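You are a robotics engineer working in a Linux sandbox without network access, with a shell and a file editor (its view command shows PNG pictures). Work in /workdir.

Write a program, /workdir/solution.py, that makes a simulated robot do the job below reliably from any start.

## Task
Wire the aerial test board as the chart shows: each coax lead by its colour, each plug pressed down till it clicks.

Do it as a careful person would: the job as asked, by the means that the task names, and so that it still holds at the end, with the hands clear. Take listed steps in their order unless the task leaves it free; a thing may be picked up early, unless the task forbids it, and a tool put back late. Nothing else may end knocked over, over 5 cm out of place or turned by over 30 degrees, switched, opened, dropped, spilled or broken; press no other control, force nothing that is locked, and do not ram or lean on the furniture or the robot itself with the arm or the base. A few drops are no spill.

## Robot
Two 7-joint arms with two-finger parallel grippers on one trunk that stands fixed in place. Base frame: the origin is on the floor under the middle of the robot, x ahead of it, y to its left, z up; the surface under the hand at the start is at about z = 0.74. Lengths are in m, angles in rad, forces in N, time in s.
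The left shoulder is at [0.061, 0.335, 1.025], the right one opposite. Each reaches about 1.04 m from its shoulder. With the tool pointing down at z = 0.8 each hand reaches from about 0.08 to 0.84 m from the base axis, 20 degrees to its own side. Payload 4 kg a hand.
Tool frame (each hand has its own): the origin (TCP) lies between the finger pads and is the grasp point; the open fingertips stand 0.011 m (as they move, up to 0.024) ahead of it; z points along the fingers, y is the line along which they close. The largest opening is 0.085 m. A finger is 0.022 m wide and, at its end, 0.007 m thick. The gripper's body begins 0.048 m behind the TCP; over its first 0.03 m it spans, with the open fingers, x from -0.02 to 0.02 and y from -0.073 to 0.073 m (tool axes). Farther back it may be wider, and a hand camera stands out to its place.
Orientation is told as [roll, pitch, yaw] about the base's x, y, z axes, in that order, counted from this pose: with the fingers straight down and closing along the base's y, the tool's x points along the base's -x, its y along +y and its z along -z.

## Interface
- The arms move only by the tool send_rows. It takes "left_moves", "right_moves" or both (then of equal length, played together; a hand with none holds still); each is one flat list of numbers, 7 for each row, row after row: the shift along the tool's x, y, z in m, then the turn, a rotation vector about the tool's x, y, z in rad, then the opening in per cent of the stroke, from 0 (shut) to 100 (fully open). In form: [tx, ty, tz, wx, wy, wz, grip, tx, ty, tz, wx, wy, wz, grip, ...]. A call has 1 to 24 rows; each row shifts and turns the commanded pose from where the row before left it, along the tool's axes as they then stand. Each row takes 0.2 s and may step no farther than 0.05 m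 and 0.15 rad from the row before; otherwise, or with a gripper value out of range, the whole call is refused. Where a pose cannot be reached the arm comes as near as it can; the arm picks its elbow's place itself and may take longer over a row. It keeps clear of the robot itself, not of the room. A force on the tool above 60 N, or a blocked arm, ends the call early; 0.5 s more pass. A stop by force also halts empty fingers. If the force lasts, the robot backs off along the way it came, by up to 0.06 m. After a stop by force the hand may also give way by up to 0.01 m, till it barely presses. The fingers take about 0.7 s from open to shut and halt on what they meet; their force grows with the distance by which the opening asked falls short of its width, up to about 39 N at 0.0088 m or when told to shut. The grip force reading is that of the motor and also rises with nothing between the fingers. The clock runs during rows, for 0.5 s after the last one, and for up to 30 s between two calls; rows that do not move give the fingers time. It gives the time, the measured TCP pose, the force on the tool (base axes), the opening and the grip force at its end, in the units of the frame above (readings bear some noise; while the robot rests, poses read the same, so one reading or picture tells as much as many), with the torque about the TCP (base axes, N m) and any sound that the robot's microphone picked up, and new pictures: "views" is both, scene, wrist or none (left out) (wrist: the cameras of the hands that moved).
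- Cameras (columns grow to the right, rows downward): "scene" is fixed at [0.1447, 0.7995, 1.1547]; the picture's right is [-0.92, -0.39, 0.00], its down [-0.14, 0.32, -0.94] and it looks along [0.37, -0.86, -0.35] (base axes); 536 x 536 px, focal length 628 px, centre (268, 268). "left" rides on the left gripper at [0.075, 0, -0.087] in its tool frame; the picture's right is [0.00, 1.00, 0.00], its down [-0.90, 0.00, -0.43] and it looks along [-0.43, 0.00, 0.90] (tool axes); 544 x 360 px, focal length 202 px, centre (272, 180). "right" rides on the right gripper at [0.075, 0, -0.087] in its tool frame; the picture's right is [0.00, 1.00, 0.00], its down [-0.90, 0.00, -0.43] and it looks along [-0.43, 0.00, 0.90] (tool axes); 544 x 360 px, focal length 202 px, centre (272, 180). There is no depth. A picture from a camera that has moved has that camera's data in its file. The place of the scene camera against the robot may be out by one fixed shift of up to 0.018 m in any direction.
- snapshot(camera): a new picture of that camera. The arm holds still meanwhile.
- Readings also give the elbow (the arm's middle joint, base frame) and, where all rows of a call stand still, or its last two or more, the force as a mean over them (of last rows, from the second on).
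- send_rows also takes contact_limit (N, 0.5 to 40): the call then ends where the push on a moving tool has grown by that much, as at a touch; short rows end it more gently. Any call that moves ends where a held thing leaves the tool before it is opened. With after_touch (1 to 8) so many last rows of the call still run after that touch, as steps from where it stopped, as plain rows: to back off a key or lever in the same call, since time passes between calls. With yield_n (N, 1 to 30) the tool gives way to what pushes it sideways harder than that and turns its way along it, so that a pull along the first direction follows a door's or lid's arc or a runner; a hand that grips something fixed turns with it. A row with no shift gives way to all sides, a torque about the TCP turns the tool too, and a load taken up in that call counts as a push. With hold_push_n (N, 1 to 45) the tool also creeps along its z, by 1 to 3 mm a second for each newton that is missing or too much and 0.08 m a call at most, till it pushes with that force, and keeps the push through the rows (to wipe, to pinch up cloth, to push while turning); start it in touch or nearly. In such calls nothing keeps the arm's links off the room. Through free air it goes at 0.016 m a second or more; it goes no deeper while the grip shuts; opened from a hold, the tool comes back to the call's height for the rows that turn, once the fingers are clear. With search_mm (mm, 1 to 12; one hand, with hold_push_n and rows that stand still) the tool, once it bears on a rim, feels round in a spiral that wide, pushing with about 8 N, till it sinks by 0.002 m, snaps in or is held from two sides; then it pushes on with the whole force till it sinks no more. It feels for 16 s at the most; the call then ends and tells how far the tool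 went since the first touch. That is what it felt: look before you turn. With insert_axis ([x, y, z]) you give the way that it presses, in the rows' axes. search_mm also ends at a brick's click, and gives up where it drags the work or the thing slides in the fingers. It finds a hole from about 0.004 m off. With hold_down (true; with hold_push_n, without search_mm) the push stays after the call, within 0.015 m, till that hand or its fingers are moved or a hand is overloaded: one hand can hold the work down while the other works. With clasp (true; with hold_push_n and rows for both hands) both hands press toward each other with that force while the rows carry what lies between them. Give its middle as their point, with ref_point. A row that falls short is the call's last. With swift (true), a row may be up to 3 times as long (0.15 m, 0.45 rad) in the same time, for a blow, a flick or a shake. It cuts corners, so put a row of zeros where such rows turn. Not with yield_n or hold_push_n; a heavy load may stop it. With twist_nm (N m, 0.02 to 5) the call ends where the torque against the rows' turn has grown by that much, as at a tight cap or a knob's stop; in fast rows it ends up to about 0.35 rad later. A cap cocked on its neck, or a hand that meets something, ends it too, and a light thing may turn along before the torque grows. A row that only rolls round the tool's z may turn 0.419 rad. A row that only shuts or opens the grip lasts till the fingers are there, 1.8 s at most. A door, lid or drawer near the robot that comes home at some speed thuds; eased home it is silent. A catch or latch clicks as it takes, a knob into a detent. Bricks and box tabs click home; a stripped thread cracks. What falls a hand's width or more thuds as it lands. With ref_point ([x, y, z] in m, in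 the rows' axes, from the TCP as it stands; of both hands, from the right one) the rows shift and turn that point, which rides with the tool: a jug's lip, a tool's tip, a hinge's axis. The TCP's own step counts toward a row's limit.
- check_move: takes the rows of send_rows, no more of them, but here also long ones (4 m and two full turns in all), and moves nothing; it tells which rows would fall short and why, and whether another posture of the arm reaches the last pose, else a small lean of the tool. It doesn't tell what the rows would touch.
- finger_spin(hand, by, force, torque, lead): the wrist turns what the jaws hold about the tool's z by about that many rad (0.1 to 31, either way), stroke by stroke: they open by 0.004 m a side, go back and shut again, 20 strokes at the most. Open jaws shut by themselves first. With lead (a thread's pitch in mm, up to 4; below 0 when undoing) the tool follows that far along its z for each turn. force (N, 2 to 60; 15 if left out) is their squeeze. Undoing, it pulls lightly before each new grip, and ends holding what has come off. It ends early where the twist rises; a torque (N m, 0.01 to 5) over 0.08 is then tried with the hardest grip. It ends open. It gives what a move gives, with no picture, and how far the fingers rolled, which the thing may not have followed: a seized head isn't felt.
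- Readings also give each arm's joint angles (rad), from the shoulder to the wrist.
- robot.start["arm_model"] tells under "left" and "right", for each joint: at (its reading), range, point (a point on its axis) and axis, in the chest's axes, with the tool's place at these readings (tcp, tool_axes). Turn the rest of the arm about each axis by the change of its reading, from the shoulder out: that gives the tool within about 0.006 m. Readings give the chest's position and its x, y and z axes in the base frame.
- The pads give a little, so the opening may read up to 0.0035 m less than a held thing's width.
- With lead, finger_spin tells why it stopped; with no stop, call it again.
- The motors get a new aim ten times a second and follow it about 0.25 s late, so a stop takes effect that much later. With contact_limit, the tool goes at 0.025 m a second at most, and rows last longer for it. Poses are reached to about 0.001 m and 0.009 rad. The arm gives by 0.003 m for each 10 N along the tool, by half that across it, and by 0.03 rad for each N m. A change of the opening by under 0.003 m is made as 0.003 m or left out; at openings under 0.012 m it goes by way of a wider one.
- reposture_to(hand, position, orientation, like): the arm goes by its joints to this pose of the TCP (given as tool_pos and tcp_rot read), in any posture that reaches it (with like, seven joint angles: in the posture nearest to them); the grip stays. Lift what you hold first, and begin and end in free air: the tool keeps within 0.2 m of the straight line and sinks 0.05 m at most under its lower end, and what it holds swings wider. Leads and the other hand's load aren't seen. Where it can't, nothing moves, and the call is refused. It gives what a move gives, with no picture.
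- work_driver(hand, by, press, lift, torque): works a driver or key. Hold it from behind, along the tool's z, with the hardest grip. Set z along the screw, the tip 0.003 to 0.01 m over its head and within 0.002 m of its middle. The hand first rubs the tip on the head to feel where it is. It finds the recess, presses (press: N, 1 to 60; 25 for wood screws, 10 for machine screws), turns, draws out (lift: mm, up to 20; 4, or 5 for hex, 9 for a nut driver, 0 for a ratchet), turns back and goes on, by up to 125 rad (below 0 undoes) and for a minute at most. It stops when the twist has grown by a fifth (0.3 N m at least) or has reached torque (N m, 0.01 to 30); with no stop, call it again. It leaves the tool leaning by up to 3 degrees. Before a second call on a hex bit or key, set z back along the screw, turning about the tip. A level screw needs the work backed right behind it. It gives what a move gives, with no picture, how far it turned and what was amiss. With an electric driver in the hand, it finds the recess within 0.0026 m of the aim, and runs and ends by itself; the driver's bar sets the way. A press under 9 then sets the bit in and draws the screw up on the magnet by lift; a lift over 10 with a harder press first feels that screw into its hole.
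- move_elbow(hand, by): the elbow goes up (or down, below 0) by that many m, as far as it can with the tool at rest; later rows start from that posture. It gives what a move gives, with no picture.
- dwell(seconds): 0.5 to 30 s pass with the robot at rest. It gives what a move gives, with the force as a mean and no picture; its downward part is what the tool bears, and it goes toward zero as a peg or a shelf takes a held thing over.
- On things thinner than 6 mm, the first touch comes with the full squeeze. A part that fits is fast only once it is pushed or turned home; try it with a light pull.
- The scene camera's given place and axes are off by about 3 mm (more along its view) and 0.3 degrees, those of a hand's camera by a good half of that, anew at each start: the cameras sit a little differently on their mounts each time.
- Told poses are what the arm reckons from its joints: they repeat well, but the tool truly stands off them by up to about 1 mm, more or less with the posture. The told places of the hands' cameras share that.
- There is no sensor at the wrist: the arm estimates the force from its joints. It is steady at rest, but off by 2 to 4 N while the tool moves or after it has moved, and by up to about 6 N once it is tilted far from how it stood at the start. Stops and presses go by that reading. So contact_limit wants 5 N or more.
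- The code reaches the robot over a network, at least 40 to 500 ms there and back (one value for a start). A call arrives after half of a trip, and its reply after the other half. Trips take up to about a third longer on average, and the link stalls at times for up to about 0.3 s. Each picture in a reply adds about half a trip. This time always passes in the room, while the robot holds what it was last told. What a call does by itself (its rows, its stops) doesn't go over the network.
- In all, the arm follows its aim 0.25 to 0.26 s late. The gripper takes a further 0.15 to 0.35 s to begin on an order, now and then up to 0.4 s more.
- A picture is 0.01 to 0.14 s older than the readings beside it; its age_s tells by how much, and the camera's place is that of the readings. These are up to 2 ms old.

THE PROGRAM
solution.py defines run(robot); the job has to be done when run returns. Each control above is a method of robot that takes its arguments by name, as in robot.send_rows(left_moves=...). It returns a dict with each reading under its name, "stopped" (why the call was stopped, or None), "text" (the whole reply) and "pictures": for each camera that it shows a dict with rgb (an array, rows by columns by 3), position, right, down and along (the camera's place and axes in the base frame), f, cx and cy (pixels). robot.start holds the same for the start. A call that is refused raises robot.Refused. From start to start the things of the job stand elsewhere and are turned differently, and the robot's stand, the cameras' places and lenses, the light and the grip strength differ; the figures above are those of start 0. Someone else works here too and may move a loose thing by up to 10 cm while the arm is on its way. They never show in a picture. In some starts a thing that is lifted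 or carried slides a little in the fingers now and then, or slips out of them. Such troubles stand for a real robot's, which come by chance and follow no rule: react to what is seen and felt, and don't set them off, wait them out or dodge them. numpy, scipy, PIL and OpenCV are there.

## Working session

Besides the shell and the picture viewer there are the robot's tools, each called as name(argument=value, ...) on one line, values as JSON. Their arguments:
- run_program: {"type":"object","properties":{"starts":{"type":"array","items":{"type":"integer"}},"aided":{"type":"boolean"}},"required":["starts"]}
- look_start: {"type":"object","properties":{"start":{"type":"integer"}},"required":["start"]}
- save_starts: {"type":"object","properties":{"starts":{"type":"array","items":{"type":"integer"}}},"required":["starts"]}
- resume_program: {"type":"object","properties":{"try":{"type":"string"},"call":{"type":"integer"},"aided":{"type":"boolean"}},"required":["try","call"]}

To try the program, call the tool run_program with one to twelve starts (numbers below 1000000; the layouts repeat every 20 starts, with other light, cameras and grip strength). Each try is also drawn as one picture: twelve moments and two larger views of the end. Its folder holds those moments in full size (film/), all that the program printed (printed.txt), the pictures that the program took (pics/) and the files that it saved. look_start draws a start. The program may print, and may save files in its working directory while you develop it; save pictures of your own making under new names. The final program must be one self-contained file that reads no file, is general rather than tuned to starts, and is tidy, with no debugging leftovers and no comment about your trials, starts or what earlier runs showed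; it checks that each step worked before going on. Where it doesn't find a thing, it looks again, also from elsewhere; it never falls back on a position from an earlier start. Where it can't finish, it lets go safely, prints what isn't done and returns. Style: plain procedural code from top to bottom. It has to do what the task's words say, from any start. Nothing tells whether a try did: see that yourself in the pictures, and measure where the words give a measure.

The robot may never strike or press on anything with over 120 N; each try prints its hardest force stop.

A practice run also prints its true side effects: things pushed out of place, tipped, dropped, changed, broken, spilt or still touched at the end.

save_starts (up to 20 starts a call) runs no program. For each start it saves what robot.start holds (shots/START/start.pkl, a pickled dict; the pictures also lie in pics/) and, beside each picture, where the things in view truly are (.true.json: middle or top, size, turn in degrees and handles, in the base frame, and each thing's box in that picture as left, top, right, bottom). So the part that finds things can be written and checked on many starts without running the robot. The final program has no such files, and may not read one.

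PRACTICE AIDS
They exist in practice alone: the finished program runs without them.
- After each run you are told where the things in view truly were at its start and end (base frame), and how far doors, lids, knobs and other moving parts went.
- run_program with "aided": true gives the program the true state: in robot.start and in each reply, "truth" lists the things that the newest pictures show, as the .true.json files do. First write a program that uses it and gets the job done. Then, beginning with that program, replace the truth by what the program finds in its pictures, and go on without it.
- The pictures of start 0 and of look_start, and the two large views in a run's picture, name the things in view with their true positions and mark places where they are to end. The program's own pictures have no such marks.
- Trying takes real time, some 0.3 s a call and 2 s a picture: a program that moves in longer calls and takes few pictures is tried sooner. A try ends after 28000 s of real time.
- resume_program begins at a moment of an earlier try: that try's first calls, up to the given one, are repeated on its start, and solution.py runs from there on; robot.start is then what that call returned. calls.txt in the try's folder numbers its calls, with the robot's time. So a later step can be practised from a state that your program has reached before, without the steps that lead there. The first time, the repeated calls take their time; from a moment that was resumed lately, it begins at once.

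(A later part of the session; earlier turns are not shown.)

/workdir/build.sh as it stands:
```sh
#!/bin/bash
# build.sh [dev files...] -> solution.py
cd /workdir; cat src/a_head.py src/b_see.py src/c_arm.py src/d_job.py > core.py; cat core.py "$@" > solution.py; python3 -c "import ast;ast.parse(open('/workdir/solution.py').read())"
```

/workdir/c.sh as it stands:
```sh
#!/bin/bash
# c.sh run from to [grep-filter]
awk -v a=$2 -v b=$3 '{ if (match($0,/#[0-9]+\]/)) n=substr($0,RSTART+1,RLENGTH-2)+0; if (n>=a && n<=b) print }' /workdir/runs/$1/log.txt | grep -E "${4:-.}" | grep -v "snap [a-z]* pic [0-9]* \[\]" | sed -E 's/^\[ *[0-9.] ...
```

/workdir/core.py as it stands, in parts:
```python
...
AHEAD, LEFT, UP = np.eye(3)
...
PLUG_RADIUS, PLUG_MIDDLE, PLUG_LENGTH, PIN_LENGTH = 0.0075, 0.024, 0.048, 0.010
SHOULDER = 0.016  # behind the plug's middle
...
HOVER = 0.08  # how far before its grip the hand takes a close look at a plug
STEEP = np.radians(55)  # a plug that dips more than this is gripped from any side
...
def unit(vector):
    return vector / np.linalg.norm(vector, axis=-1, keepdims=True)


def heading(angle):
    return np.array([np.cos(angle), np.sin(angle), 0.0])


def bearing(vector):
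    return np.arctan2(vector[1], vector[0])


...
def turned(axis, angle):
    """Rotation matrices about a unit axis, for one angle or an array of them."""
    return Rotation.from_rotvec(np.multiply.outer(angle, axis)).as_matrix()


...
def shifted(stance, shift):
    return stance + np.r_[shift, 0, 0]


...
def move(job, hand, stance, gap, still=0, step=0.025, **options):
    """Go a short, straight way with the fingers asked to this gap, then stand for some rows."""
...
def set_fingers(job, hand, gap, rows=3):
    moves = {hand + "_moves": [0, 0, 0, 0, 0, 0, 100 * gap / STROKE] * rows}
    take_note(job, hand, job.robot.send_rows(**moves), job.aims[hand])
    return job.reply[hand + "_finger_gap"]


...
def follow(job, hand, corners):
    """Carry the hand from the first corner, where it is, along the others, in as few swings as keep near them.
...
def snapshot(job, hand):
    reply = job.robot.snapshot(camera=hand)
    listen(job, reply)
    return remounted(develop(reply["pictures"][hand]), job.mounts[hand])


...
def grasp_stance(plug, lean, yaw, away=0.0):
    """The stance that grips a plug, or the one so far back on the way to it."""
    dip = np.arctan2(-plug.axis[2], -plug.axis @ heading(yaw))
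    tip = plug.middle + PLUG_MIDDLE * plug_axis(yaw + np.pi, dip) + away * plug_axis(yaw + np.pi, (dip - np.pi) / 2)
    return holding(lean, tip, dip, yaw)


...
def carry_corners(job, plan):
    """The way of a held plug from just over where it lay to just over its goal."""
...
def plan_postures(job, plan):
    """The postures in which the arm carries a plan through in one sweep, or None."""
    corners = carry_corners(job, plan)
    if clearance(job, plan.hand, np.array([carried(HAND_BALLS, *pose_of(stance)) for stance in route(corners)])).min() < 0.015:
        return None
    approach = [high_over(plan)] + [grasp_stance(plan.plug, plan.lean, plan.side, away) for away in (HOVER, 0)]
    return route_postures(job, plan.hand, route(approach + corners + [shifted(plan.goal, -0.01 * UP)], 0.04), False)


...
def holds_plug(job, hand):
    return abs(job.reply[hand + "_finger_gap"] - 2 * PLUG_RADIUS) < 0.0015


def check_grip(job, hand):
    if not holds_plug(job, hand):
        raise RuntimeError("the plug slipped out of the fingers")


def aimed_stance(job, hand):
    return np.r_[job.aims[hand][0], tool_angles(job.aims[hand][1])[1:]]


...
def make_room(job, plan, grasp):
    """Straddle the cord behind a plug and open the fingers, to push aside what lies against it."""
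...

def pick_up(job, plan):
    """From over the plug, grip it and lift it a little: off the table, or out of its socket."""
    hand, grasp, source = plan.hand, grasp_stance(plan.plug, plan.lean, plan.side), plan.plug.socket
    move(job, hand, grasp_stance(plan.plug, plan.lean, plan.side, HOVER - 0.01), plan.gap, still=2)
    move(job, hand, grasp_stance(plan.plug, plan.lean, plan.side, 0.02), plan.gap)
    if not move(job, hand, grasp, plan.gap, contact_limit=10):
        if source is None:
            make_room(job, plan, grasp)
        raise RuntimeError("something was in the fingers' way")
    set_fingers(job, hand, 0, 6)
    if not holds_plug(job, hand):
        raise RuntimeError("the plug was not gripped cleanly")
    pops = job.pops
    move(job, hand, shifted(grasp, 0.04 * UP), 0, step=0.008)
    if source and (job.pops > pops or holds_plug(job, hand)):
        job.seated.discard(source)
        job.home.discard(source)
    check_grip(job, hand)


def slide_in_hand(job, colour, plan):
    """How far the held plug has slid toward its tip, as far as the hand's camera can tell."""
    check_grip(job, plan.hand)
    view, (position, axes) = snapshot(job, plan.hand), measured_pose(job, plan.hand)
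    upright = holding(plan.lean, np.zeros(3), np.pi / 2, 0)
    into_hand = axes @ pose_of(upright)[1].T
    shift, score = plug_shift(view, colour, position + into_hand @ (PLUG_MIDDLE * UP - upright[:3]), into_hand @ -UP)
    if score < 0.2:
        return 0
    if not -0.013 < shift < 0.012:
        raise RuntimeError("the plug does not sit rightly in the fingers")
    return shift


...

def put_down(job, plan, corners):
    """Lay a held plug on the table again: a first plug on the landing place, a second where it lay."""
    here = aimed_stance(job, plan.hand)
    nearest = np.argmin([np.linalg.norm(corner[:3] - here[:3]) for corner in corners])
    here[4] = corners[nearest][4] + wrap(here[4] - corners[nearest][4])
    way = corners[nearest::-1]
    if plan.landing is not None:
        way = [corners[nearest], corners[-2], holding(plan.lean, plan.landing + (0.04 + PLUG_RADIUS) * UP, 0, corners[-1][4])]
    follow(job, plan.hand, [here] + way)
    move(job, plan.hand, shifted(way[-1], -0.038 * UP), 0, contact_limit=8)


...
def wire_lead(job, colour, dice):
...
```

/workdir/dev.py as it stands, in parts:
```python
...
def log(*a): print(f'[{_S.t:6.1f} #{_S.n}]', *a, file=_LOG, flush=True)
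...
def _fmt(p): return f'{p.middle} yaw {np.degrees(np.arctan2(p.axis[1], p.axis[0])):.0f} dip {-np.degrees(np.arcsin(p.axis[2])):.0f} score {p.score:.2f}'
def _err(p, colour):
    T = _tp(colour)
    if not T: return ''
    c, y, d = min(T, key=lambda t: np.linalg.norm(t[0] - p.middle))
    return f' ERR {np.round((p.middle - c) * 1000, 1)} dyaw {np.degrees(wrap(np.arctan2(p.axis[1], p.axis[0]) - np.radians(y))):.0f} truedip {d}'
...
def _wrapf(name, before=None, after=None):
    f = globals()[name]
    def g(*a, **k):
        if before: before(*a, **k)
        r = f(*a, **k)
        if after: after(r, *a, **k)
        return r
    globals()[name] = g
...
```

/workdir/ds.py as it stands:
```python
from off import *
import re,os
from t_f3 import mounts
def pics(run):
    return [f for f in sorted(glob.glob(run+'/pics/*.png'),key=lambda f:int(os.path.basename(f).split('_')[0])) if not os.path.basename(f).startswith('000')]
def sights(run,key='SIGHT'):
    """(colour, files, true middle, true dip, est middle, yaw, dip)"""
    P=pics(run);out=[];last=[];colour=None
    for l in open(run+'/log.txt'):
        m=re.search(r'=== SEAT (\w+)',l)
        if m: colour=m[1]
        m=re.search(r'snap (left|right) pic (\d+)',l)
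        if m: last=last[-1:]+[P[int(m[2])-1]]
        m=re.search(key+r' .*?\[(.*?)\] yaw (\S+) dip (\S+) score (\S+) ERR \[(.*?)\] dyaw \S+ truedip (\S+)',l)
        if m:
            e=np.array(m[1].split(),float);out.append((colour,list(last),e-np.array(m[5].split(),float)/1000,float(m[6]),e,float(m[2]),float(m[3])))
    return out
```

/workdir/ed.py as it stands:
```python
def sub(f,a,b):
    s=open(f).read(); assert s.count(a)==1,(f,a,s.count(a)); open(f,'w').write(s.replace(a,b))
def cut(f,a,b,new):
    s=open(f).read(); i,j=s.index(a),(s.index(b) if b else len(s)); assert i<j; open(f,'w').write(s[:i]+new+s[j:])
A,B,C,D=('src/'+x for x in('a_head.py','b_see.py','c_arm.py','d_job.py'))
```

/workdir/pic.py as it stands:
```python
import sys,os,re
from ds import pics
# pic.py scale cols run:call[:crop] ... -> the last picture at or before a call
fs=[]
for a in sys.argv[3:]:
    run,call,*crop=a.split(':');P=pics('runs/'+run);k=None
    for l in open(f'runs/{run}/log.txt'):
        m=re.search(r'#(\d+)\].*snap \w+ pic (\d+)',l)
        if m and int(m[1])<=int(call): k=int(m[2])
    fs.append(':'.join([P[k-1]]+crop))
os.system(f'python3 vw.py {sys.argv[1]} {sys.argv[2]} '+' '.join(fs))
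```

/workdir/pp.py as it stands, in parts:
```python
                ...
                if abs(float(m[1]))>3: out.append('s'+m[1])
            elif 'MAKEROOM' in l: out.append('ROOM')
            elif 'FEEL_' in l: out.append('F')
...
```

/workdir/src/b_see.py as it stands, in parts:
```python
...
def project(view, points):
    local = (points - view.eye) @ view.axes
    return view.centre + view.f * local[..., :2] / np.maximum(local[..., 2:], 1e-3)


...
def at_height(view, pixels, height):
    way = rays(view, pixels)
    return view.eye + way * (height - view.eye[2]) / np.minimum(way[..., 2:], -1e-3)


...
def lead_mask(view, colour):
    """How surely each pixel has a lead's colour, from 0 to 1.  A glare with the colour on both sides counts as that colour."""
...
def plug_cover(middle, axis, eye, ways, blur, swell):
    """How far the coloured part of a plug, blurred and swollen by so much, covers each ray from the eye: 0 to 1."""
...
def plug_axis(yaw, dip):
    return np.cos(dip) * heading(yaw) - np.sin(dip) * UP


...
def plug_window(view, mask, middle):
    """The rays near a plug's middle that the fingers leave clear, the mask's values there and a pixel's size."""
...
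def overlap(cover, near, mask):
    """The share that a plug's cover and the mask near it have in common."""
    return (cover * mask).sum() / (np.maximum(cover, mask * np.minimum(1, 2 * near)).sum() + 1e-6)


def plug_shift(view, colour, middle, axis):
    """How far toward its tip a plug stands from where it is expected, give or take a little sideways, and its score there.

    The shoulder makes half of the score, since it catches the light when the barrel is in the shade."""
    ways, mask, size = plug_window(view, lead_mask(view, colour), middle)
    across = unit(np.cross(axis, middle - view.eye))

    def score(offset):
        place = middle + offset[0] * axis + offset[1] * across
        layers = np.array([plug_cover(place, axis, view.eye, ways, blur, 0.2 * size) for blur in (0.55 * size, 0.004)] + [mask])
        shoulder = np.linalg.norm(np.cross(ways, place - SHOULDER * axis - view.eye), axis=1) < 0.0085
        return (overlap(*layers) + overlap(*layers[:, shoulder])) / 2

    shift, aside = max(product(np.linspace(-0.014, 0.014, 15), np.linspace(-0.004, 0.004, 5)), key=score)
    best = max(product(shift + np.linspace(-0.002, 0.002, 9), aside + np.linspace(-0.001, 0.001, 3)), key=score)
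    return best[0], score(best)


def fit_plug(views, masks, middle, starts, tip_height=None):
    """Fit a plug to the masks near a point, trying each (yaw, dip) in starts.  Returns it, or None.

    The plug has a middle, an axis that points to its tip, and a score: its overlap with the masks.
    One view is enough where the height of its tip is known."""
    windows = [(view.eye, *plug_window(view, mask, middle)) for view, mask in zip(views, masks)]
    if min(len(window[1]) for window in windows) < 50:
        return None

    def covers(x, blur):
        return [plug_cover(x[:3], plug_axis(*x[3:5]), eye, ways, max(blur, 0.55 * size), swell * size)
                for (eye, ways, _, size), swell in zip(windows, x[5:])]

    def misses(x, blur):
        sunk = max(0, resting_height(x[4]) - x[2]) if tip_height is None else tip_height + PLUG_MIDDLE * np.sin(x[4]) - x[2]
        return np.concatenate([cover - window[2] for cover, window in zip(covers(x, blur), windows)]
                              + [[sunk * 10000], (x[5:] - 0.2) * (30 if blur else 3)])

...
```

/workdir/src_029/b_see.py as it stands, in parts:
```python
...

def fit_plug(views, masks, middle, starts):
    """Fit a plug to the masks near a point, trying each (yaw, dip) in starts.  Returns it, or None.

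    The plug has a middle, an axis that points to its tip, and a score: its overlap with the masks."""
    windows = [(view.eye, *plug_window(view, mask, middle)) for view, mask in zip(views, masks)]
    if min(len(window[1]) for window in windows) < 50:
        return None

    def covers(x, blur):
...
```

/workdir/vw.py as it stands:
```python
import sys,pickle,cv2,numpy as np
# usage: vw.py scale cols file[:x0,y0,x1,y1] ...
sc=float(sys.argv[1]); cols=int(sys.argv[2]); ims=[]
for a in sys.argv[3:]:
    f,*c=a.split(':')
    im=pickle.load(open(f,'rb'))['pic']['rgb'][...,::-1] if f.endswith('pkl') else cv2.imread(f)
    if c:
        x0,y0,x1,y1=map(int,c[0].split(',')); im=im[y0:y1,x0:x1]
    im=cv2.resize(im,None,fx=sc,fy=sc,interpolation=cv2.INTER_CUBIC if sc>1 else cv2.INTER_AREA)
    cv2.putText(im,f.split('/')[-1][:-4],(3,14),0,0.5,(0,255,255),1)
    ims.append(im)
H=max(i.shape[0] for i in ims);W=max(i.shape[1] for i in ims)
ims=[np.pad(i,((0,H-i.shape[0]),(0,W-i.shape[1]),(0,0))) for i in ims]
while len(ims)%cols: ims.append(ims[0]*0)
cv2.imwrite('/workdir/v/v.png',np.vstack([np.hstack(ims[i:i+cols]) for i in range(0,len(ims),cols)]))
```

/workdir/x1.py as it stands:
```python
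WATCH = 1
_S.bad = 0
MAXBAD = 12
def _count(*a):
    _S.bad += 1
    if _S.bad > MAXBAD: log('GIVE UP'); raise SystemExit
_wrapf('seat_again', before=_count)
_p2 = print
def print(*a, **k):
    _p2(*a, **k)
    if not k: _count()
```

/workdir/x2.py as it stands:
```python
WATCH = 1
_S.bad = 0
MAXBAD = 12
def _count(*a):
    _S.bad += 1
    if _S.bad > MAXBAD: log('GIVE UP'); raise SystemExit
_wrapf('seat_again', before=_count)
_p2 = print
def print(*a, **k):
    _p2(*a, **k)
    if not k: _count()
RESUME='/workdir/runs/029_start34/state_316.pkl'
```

```bash
cd /workdir; python3 - <<'E'
from ed import *
sub(B,"def fit_plug(views, masks, middle, starts, tip_height=None):","def fit_plug(views, masks, middle, starts):")
sub(B,"""its overlap with the masks.
    One view is enough where the height of its tip is known.\"\"\"""","""its overlap with the masks.\"\"\"""")
sub(B,""" if tip_height is None else tip_height + PLUG_MIDDLE * np.sin(x[4]) - x[2]
""","\n")
cut(B,"def plug_shift(","def fit_plug(",'''def plug_place(view, colour, middle, axis, sideways):
    """Where a plug is seen that has slid along its axis from where it is expected, or so far sideways; and its score there.

    The shoulder makes half of the score, since it catches the light when the barrel is in the shade."""
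    ways, mask, size = plug_window(view, lead_mask(view, colour), middle)
    across = unit(np.cross(axis, middle - view.eye))

    def score(place):
        layers = np.array([plug_cover(place, axis, view.eye, ways, blur, 0.2 * size) for blur in (0.55 * size, 0.004)] + [mask])
        shoulder = np.linalg.norm(np.cross(ways, place - SHOULDER * axis - view.eye), axis=1) < 0.0085
        return (overlap(*layers) + overlap(*layers[:, shoulder])) / 2

    for shifts, asides in ((np.linspace(-0.014, 0.014, 15), np.arange(-sideways, sideways + 0.001, 0.002)),
                           (np.linspace(-0.002, 0.002, 9), np.linspace(-0.001, 0.001, 3))):
        middle = max([middle + shift * axis + aside * across for shift, aside in product(shifts, asides)], key=score)
    return middle, score(middle)


def plug_shift(view, colour, middle, axis):
    """How far toward its tip a plug stands from where it is expected, and its score there."""
    place, score = plug_place(view, colour, middle, axis, 0.004)
    return (place - middle) @ axis, score


''')
cut(D,"def pick_up(","def slide_in_hand(",'''def shoved_plug(job, colour, plan):
    """The plug as it lies now, if the hand has come down on its cord and so pushed it on, and flatter; else None."""
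    view, plug = snapshot(job, plan.hand), plan.plug
    fits = [plug_place(view, colour, plug.middle - ahead * heading(plan.side), plug.axis, 0.012) for ahead in (0, 0.024)]
    seen, score = max(fits, key=lambda fit: fit[1])
    axis = plug_axis(bearing(plug.axis), -0.6 * np.arcsin(plug.axis[2]))
    middle = at_height(view, project(view, seen), plug.middle[2] + PLUG_MIDDLE * (plug.axis[2] - axis[2]))
    if score > 0.5 and np.linalg.norm(project(view, seen) - project(view, plug.middle)) > 9:
        return SimpleNamespace(middle=middle, axis=axis, score=score, socket=None)
    return None


def reach_plug(job, colour, plan):
    """From over the plug, bring the fingers down on both sides of it."""
    move(job, plan.hand, grasp_stance(plan.plug, plan.lean, plan.side, HOVER - 0.01), plan.gap, still=2)
    for away in (0.02, 0.012, 0.012, 0.012):
        grasp = grasp_stance(plan.plug, plan.lean, plan.side)
        move(job, plan.hand, grasp_stance(plan.plug, plan.lean, plan.side, away), plan.gap)
        down = move(job, plan.hand, grasp, plan.gap, contact_limit=10)
        shoved = plan.plug.socket is None and -plan.plug.axis[2] < np.sin(STEEP) and shoved_plug(job, colour, plan)
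        if not shoved:
            break
        move(job, plan.hand, shifted(grasp, 0.012 * UP), plan.gap)
        plan.plug = shoved
    if shoved or not down:
        if not shoved and plan.plug.socket is None:
            make_room(job, plan, grasp)
        raise RuntimeError("the fingers did not get round the plug")


def pick_up(job, plan):
    """Grip the plug between the fingers and lift it a little: off the table, or out of its socket."""
    hand, source = plan.hand, plan.plug.socket
    set_fingers(job, hand, 0, 6)
    if not holds_plug(job, hand):
        raise RuntimeError("the plug was not gripped cleanly")
    pops = job.pops
    move(job, hand, shifted(grasp_stance(plan.plug, plan.lean, plan.side), 0.04 * UP), 0, step=0.008)
    if source and (job.pops > pops or holds_plug(job, hand)):
        job.seated.discard(source)
        job.home.discard(source)
    check_grip(job, hand)


''')
sub(D,"""    corners = carry_corners(job, plan)
    try:
        pick_up(job, plan)
        job.bends.pop(colour, None)
        follow(job, plan.hand, corners)
""","""    try:
        reach_plug(job, colour, plan)
        pick_up(job, plan)
        job.bends.pop(colour, None)
        follow(job, plan.hand, carry_corners(job, plan))
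""")
sub(D,"put_down(job, plan, corners)\n        job.hints","put_down(job, plan)\n        job.hints")
sub(D,"def put_down(job, plan, corners):","def put_down(job, plan):")
sub(D,"    here = aimed_stance(job, plan.hand)\n","    here, corners = aimed_stance(job, plan.hand), carry_corners(job, plan)\n")
E
cat >> dev.py <<'E'
_wrapf('shoved_plug', after=lambda r, job, c, plan: log('SHOVED' if r else 'STILL', _fmt(r or plan.plug) + _err(r or plan.plug, c), 'by', r and np.round((r.middle - plan.plug.middle) @ turned(UP, plan.side) * 1000)))
_wrapf('plug_place', after=lambda r, v, c, m, a, s: s > .005 and log('place', np.round((r[0] - m) * 1000, 1), '%.2f' % r[1]))
E
sed -i "s/elif 'MAKEROOM' in l/elif 'SHOVED' in l: out.append('SH');bad=True\n            elif 'MAKEROOM' in l/" pp.py
cat x1.py > x2.py; cat >> x2.py <<'E'
RESUME='/workdir/runs/033_start40/state_53.pkl'
def wire_board(job): wire_lead(job, 'purple', np.random.default_rng(0))
E
./build.sh dev.py x2.py
```

```text
(no output)
```

resume_program(try="033_start40", call=53, aided=true)

```text
start 40: the program ran to its end; ended at 217 s after 69 calls; force stops 0; side effects: none; picture: runs/035_start40/film.png
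truly, at the start (base frame, m): yellow coax lead middle [0.466, 0.192, 0.743]; yellow coax plug middle [0.365, 0.203, 0.747], turned -84.0 degrees; yellow coax plug middle [0.369, 0.16, 0.747], turned -84.0 degrees; green coax lead middle [0.573, 0.23, 0.743]; green coax plug middle [0.477, 0.194, 0.747], turned -57.0 degrees; green coax plug middle [0.502, 0.158, 0.747], turned -57.0 degrees; red coax lead middle [0.609, 0.338, 0.743]; red coax plug middle [0.527, 0.399, 0.747], turned -114.0 degrees; red coax plug middle [0.509, 0.359, 0.747], turned -114.0 degrees; blue coax lead middle [0.526, -0.473, 0.743]; blue coax plug middle [0.427, -0.446, 0.747], turned -93.0 degrees; blue coax plug middle [0.425, -0.49, 0.747], turned -93.0 degrees; purple coax lead middle [0.454, -0.271, 0.75]; purple coax plug middle [0.354, -0.245, 0.747], turned -65.0 degrees; purple coax plug middle [0.372, -0.285, 0.747], turned -65.0 degrees; wiring chart middle [0.78, -0.071, 0.873], turned -91.0 degrees
truly, at the end (base frame, m): yellow coax lead middle [0.466, 0.192, 0.743]; yellow coax plug middle [0.365, 0.203, 0.747], turned -84.0 degrees; yellow coax plug middle [0.369, 0.16, 0.747], turned -84.0 degrees; green coax lead middle [0.573, 0.23, 0.743]; green coax plug middle [0.477, 0.194, 0.747], turned -57.0 degrees; green coax plug middle [0.502, 0.158, 0.747], turned -57.0 degrees; red coax lead middle [0.609, 0.338, 0.743]; red coax plug middle [0.527, 0.399, 0.747], turned -114.0 degrees; red coax plug middle [0.509, 0.359, 0.747], turned -114.0 degrees; blue coax lead middle [0.526, -0.473, 0.743]; blue coax plug middle [0.427, -0.446, 0.747], turned -93.0 degrees; blue coax plug middle [0.425, -0.49, 0.747], turned -93.0 degrees; purple coax lead middle [0.533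, -0.198, 0.876]; purple coax plug middle [0.47, -0.235, 0.794], turned -133.0 degrees; purple coax plug middle [0.6, -0.143, 0.812], turned -135.0 degrees
purple lead: the plug was not gripped cleanly
left [['amplifier OUT', 'splitter IN'], ['earth block IN', 'source OUT'], ['amplifier IN', 'earth block OUT'], ['meter A', 'splitter OUT 1'], []]
```

```bash
cd /workdir; python3 pp.py 035; W=190 ./c.sh 035_start40 66 110 | grep -v "repo" | head -50
```

```text
## 035_start40
#53 pur R metB c3.1 45/34>-60- SH SH SH !plug was not gripped cleanly
#87 pur R metB c7.6 38/-14>-60- OK-3 !left [['amplifier OUT', 'splitte
#66 SIGHT [ 0.4255 -0.3432 0.7542] yaw -146 dip 24 score 0.91 ERR [-0.5 -0.2 0.2] dyaw 22 truedip 26
#67 r [0.4179, -0.3484, 0.8446] [0 20. 34.] F [0.6, -2.5, -1.6] gap 0.032 
#68 r [0.426, -0.3422, 0.7957] [ 0. 21. 34.] F [-0.4, 0.4, 1.6] gap 0.032 
#69 r [0.4303, -0.3399, 0.777] [ 0. 21. 34.] F [0.5, -1.1, 0.6] gap 0.032 
#70 place [-18.2 1. -6.6] 0.46
#70 place [-6.7 7.5 -0.6] 0.75
#70 SHOVED [ 0.3989 -0.3486 0.7503] yaw -146 dip 15 score 0.75 ERR [-5.1 -4.6 -0.7] dyaw 4 truedip 14 by [-25. 10. -4.]
#71 r [0.43, -0.3402, 0.7885] [ 0. 20. 34.] F [2.6, 0.0, -1.7] gap 0.032 
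#72 r [0.4054, -0.3444, 0.7839] [0 30. 34.] F [0.8, 0.0, -0.3] gap 0.032 
#73 r [0.4058, -0.3435, 0.7717] [0 30. 34.] F [-0.1, 0.8, 0.9] gap 0.032 
#74 place [-15.6 1.6 -3.2] 0.81
#74 place [ 6.4 17.5 3.9] 0.92
#74 SHOVED [ 0.3851 -0.3441 0.7479] yaw -146 dip 9 score 0.92 ERR [ 0.1 0.9 -0.1] dyaw 6 truedip 3 by [-9. 11. -2.]
#75 r [0.4068, -0.3438, 0.7839] [0 30. 34.] F [0.4, -0.2, -2.6] gap 0.032 
#76 r [0.3939, -0.3385, 0.7801] [0 36. 33.] F [2.4, -1.3, -0.9] gap 0.032 
#77 r [0.394, -0.3375, 0.7727] [0 36. 34.] F [2.7, 0.8, 0.7] gap 0.032 STOP
#78 place [-20.4 2. -2.5] 0.81
#78 place [-0.7 15.2 1.2] 0.80
#78 SHOVED [ 0.3649 -0.3421 0.7465] yaw -146 dip 5 score 0.81 ERR [-0.1 -2.1 -0.5] dyaw 3 truedip 0 by [-16. 13. -1.]
#79 r [0.3948, -0.3382, 0.7808] [0 36. 34.] F [0.4, 0.6, -3.4] gap 0.032 
#80 r [0.3747, -0.336, 0.7792] [ 0. 39. 34.] F [4.0, 0.2, -0.2] gap 0.032 
#81 r [0.3744, -0.3362, 0.7664] [ 0. 40. 34.] F [1.9, -2.3, 1.3] gap 0.032 
#82 place [12.7 9.7 1.5] 0.46
#82 place [ 6. 19.7 1.5] 0.00
#82 STILL [ 0.3649 -0.3421 0.7465] yaw -146 dip 5 score 0.81 ERR [ 55.9 -95.1 -1.5] dyaw 37 truedip 4 by None
#83 r [0.3745, -0.3362, 0.7669] [ 0. 39. 34.] F [1.7, -2.3, 1.2] gap 0.0 
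#84 r [0.3745, -0.3362, 0.7669] [ 0. 39. 34.] F [1.8, -2.2, 1.3] gap 0.032 
#85 r [0.399, -0.3196, 0.8014] [ 0. 39. 34.] F [0.4, -0.3, -2.1] gap 0.032 
#86 r [0.4201, -0.3053, 0.8923] [ 0. 39. 34.] F [2.0, 0.0, -2.3] gap 0.032 
#87 r [0.4201, -0.3053, 0.8921] [ 0. 39. 34.] F [1.9, -0.1, -2.3] gap 0.0851 
#87 PRINT purple lead: the plug was not gripped cleanly
#87 === SEAT purple real 40
#92 FOUND purple [ 0.3376 -0.2494 0.7498] yaw 166 dip 10 score 0.88 ERR [-0.4 0.6 -0.2] dyaw -3 truedip 11
#92 PLAN right meter B tilt 0 cost 7.6 lean 38 gyaw -14 yaw -60 gap 0.023 land None plug [ 0.3376 -0.2494 0.7498] sense -1 bend -90 top [ 0.6001 -0.1424]
#95 r [0.3474, -0.2103, 0.8497] [ 0 28. -14.] F [0.2, 1.6, 0.6] gap 0.0851 
#97 r [0.3281, -0.2882, 0.8503] [ 0. 28. -14.] F [1.7, 1.7, -0.9] gap 0.0851 
#98 SIGHT [ 0.3373 -0.2491 0.7494] yaw 166 dip 8 score 0.91 ERR [-0.7 0.9 -0.6] dyaw -3 truedip 11
#99 r [0.3401, -0.2497, 0.8399] [ 0 30. -14.] F [-0.2, -2.9, 0.6] gap 0.0229 
#100 r [0.343, -0.2507, 0.7894] [ 0 30. -14.] F [0.3, 1.5, -0.2] gap 0.0229 
#101 r [0.3447, -0.2511, 0.77] [ 0 30. -14.] F [0.7, 0.3, -0.4] gap 0.0229 
#102 place [0. 0. 0.] 0.91
#102 place [15.3 -3.9 2.3] 0.82
#102 STILL [ 0.3373 -0.2491 0.7494] yaw 166 dip 8 score 0.91 ERR [-0.7 0.9 -0.6] dyaw -3 truedip 11 by None
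#103 r [0.3448, -0.2512, 0.7704] [ 0 30. -14.] F [0.7, 0.2, -0.2] gap 0.0148 
#104 r [0.3454, -0.2515, 0.8101] [ 0 30. -14.] F [2.4, -0.1, -2.8] gap 0.0148 
#105 OTHER [ 0.47 -0.235 0.794] rel [ 0.1166 0.0468 -0.0161] yaw -223.0 dip 90
#105 INHAND off [-1.6 0 -0.3] dip 11 want 8
```

```bash
cd /workdir; python3 pp.py 033_start53 | tail -19 | cut -c1-150 | grep -v "AGAIN\|!"; W=190 ./c.sh 033_start53 444 468 | grep -v "repo.*gap 0.08" | tail -16;  python3 pic.py 1.0 3 033_start53:352 033_start53:377 033_start53:420 033_start53:486 033_start53:552 033_start53:700 033_start53:740 033_start53:822 033_start53:922
```

```text
#306 gre L ampIN c5.3 31/-6>15 land84 nat+21 OK-1
#413 gre [r0.17 b+2 t+4 d-0] R earOUT c3.9 38/-62>0+ F OK-3 pop#453 CHECKED 9 {}
#507 gre L ampIN c11.4 38/-23>-135 land126 nat+9 OK-8
#656 gre L ampIN c11.8 31/58>15 land84 nat+21 OK-1
#768 gre - R earOUT c45.2 45/-17>-90 land-126 nat-54 OK-4
#878 gre L ampIN c19.1 45/33>15 land78 nat+27 OK-8
#468 shift green [ 0.42 -0.0365 0.79 ] [0.0085 0.3685]
#468 shift green [ 0.42 -0.0365 0.79 ] [-0.016 0.2889]
#468 shift green [ 0.4202 -0.139 0.794 ] [-0.0015 0.8743]
#468 shift green [ 0.4202 -0.139 0.794 ] [0.0005 0.8625]
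#468 shift green [ 0.4202 -0.139 0.794 ] [-0.0045 0.8483]
#468 shift green [ 0.55 -0.0428 0.812 ] [0. 0.5494]
#468 shift green [ 0.55 -0.0428 0.812 ] [0.0035 0.6256]
#468 shift green [ 0.55 -0.0428 0.812 ] [0.013 0.5442]
#468 shift green [ 0.5501 -0.0928 0.812 ] [0.01 0.6131]
#468 shift green [ 0.5501 -0.0928 0.812 ] [0.0035 0.2905]
#468 shift green [ 0.5501 -0.0928 0.812 ] [0.004 0.6405]
#468 shift green [ 0.4202 -0.185 0.794 ] [0.0015 0.8727]
#468 shift green [ 0.4202 -0.185 0.794 ] [-0.0005 0.8731]
#468 shift green [ 0.4202 -0.185 0.794 ] [0.0025 0.851 ]
#468 CHECKED 9 {}
#468 === SEAT green real 694
```

View /workdir/v/v.png

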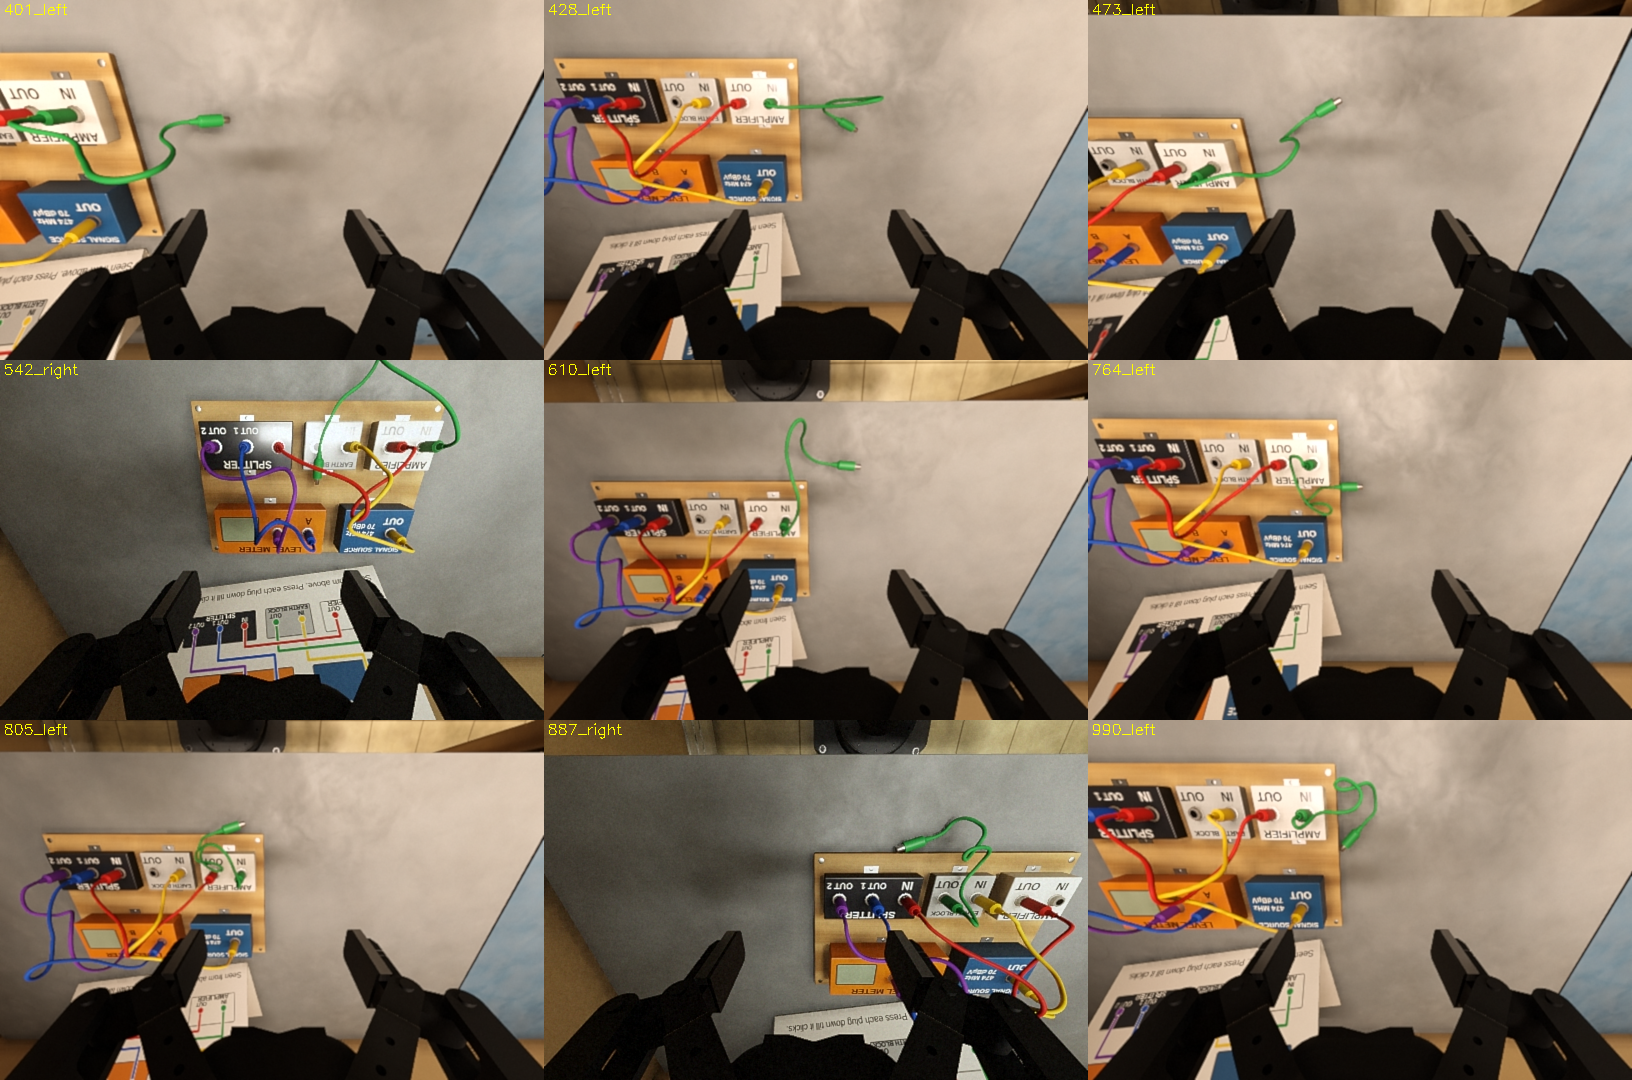

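```bash
cd /workdir && ls && cat build.sh && wc -l src/*.py && cat src/a_head.py
```

```text
a.txt
b.txt
ba.py
boards.pkl
build.sh
c.sh
core.py
cs.pkl
ctx.py
dev.py
ds.py
e1.py
e2.py
ed.py
lib0.py
log.txt
off.py
pic.py
pics
pp.py
runs
shots
sm.py
solution.py
src
src_011
src_017
src_023
src_027
src_029
start0
t_1v.py
t_8.py
t_F.py
t_a.py
t_arm.py
t_ch.py
t_col.py
t_dp.py
t_f2.py
t_f3.py
t_fit.py
t_hand.py
t_hand2.py
t_hu.py
t_ins.py
t_ins2.py
t_land.py
t_m.py
t_m2.py
t_mv.py
t_no.py
t_none.py
t_p2.py
t_p3.py
t_p4.py
t_plan.py
t_s.py
t_see.py
t_sg.py
t_sg2.py
t_sh.py
t_shape.py
t_sl.py
t_spot.py
t_wb.py
t_why.py
t_y.py
v
vw.py
x1.py
x2.py
x3.py
x4.py
x5.py
x6.py
x7.py
x8.py
#!/bin/bash
# build.sh [dev files...] -> solution.py
cd /workdir; cat src/a_head.py src/b_see.py src/c_arm.py src/d_job.py > core.py; cat core.py "$@" > solution.py; python3 -c "import ast;ast.parse(open('/workdir/solution.py').read())"
  166 src/a_head.py
  343 src/b_see.py
  333 src/c_arm.py
  731 src/d_job.py
 1573 total
"""Wire the aerial test board as its chart shows.

The hand cameras find the board, the chart and the plugs.  A plug that lies flat is taken
with the hand leaning over its cord, so that a quarter turn of the wrist stands it upright.
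The first plug of a lead goes in while the second is laid on a free part of the table, from
where it is fetched in turn.  A plug counts as home only when its click has been heard.

Lengths are in m and angles in rad.  A pose is a pair: position, matrix of the tool's axes.
A stance is a pose without roll, as an array: x, y, z, pitch, yaw.  A posture is seven joint
angles.  A step that does not work raises RuntimeError, and the lead is then tried afresh.
"""
from itertools import product
from types import SimpleNamespace

import cv2
import numpy as np
from scipy.optimize import least_squares, linear_sum_assignment
from scipy.spatial.distance import cdist
from scipy.spatial.transform import Rotation

HANDS = ("left", "right")
AHEAD, LEFT, UP = np.eye(3)
TABLE, CEILING = 0.74, 1.6

# The board in its own frame: u runs back from the front row of sockets, v to the left of its
# middle, and heights count from the table.
SOCKETS = {
    "amplifier IN": (0.0, 0.149, 0.044), "amplifier OUT": (0.0, 0.103, 0.044),
    "earth block IN": (0.0, 0.045, 0.036), "earth block OUT": (0.0, -0.001, 0.036),
    "splitter IN": (0.0, -0.0575, 0.040), "splitter OUT 1": (0.0, -0.1035, 0.040),
    "splitter OUT 2": (0.0, -0.1495, 0.040), "source OUT": (0.13, 0.130, 0.058),
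    "meter A": (0.13, -0.0075, 0.058), "meter B": (0.13, -0.0575, 0.058),
}
BOXES = {  # u from, u to, v from, v to, height
    "plate": (-0.06, 0.19, -0.185, 0.185, 0.012), "source": (0.09, 0.17, 0.05, 0.16, 0.050),
    "meter": (0.09, 0.17, -0.159, 0.02, 0.050), "amplifier": (-0.032, 0.032, 0.082, 0.17, 0.036),
    "earth block": (-0.032, 0.032, -0.017, 0.062, 0.028), "splitter": (-0.032, 0.032, -0.17, -0.037, 0.032),
}
BOARD_PATCHES = (  # colour, u from, u to, v from, v to, height
    ("orange", 0.093, 0.167, -0.085, 0.017, 0.05), ("orange", 0.093, 0.099, -0.156, -0.09, 0.05),
    ("azure", 0.093, 0.167, 0.053, 0.157, 0.05), ("wood", 0.05, 0.075, -0.18, 0.18, 0.012),
    ("wood", -0.057, -0.045, -0.18, 0.18, 0.012), ("plain", -0.09, -0.066, -0.18, 0.18, 0.0),
    ("plain", -0.028, 0.028, -0.165, -0.04, 0.032), ("plain", -0.028, 0.028, 0.085, 0.165, 0.036),
)
# The bench that the board is screwed to, in the board's frame.
FRONT_EDGE, BACK_WALL, RIGHT_WALL, LEFT_EDGE = -0.171, 0.5, -0.585, 0.65

# The chart: s runs up the leaning sheet and w to the left of its middle.
CHART_LEAN, CHART_LENGTH, CHART_HALF_WIDTH = np.radians(30), 0.308, 0.212
CHART_PATCHES = (  # colour, s from, s to, w from, w to
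    ("orange", 0.173, 0.232, -0.169, 0.018), ("azure", 0.173, 0.232, 0.058, 0.171),
    ("plain", 0.24, 0.265, -0.2, 0.2), ("plain", 0.045, 0.062, -0.2, 0.2),
    ("plain", 0.17, 0.235, 0.025, 0.051), ("plain", 0.17, 0.235, 0.178, 0.205),
    ("plain", 0.17, 0.235, -0.205, -0.176), ("plain", 0.164, 0.166, -0.17, 0.13),
)

# A plug, measured back from its tip, as (from, to, radius): the metal pin, then the coloured parts.
PLUG_PARTS = ((0, 0.010, 0.0047), (0.010, 0.037, 0.0075), (0.037, 0.0395, 0.0058), (0.0395, 0.044, 0.0043),
              (0.044, 0.049, 0.0034), (0.049, 0.056, 0.0025))
PLUG_RADIUS, PLUG_MIDDLE, PLUG_LENGTH, PIN_LENGTH = 0.0075, 0.024, 0.048, 0.010
SHOULDER = 0.016  # behind the plug's middle
NECK_HEIGHT, CATCH = 0.037, 0.005  # over its socket and over its seat, for a plug that stands in it unclicked
PUSH_OFFSETS = (-0.002, 0.0015, -0.0055)  # ahead of the hand
SWAYS = ((-0.004, 0), (0.005, 0), (0.004, 0.002), (-0.005, 0.002), (-0.004, -0.002), (0.005, -0.002))  # ahead and aside
GRIP_BACK, GRIP_DEPTH = 0.029, 0.0063  # the pads' lowest corner: behind the tip and under the axis
LEANS = np.radians([45, 38, 31])  # of the hand, from square to the plug toward its cord
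SLIGHT_LEANS = np.radians([20, 8, -4])  # these serve only to move a plug to a better place
YAWS, BEARINGS = np.radians(np.arange(-135, 136, 15)), np.radians(np.arange(0, 360, 6))
HANG_HEIGHT, HANG_AHEAD, HANG_ASIDE = 0.30, 0.09, 0.045  # a hanging plug's tip: under and ahead of the upright hand, and toward the bend
LANDING_RADIUS, RESTING_RADII = 0.245, (0.105, 0.135, 0.17)  # from the first socket: where the second plug is set down, and where the cord draws it
HOVER = 0.08  # how far before its grip the hand takes a close look at a plug
STEEP = np.radians(55)  # a plug that dips more than this is gripped from any side
TABLE_TINT = (1.065, 1.015, 0.92)  # red, green and blue of the grey table, before a camera's own cast
HUES = {"red": (-15, 17), "yellow": (41, 70), "green": (95, 165), "blue": (217, 248), "purple": (258, 330)}

# What the open fingers hide in a hand's picture: the outline's left half, in pixels.
FINGER_OUTLINE = ((0, 360), (0, 325), (60, 270), (118, 255), (148, 228), (164, 202), (209, 202),
                  (208, 248), (192, 288), (205, 303), (272, 303), (272, 360))

# The hand behind its pads, as balls in the tool frame: x, y, z, radius.
HAND_BALLS = np.array([(x, side * y, z, radius) for x, y, z, radius in (
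    (0, 0.026, -0.024, 0.017), (0, 0.038, -0.046, 0.02), (0, 0.05, -0.068, 0.022), (0, 0, -0.085, 0.04),
    (0, 0, -0.125, 0.04), (0.085, 0, -0.1, 0.023), (-0.04, 0.015, -0.103, 0.024), (0.063, 0.027, -0.161, 0.029),
    (0, 0, -0.18, 0.05), (0, 0, -0.24, 0.05), (0, 0, -0.31, 0.055)) for side in ((1, -1) if y else (1,))])
FINGER_CORNER, CAMERA = np.array([-0.011, 0.0, 0.0238]), np.array([0.075, 0.0, -0.087])
STROKE = 0.085
TRUNK_BALLS = np.array([(-0.03, 0, z, 0.05) for z in np.arange(0.78, 1.6, 0.08)]
                       + [(0.06, y, z, 0.055) for y in (0.33, -0.33) for z in np.arange(0.78, 1.04, 0.06)])
REST = {"left": np.array([0.28, 0.40, 1.17, 0, 0]), "right": np.array([0.28, -0.36, 1.17, 0, 0])}


# ---------------------------------------------------------------- geometry

def unit(vector):
    return vector / np.linalg.norm(vector, axis=-1, keepdims=True)


def heading(angle):
    return np.array([np.cos(angle), np.sin(angle), 0.0])


def bearing(vector):
    return np.arctan2(vector[1], vector[0])


def wrap(angle):
    return (angle + np.pi) % (2 * np.pi) - np.pi


def turned(axis, angle):
    """Rotation matrices about a unit axis, for one angle or an array of them."""
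    return Rotation.from_rotvec(np.multiply.outer(angle, axis)).as_matrix()


def turn_between(axes, other):
    """The rotation vector, in the first set of axes, that leads to the second."""
    return Rotation.from_matrix(axes.T @ other).as_rotvec()


def tool_axes(roll, pitch, yaw):
    return Rotation.from_euler("xyz", [roll, pitch, yaw]).as_matrix() @ np.diag([-1.0, 1.0, -1.0])


def tool_angles(axes):
    return Rotation.from_matrix(axes @ np.diag([-1.0, 1.0, -1.0])).as_euler("xyz")


def to_base(stand, points):
    """Points of a thing that stands on the table at (x, y, yaw), in the base frame."""
    return np.asarray(points) @ turned(UP, stand[2]).T + [stand[0], stand[1], TABLE]


def from_base(stand, points):
    return (np.asarray(points) - [stand[0], stand[1], TABLE]) @ turned(UP, stand[2])


def on_sheet(s, w):
    """A point of the chart's sheet in the chart's frame."""
    return np.stack([s * np.sin(CHART_LEAN), w, s * np.cos(CHART_LEAN)], -1)


def socket_top(job, name):
    return to_base(job.board, SOCKETS[name])


def seated_middle(job, name):
    return socket_top(job, name) + (PLUG_MIDDLE - PIN_LENGTH) * UP


def pose_of(stance):
    return stance[:3], tool_axes(0, *stance[3:])


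def shifted(stance, shift):
    return stance + np.r_[shift, 0, 0]


def route(corners, step=0.03):
    """Stances at even steps along the straight ways from corner to corner."""
    stances = [corners[0]]
    for start, end in zip(corners, corners[1:]):
        length = max(np.linalg.norm(end[:3] - start[:3]), 0.2 * np.linalg.norm(end[3:] - start[3:]))
        stances += list(np.linspace(start, end, 2 + int(length / step))[1:])
    return np.array(stances)
```

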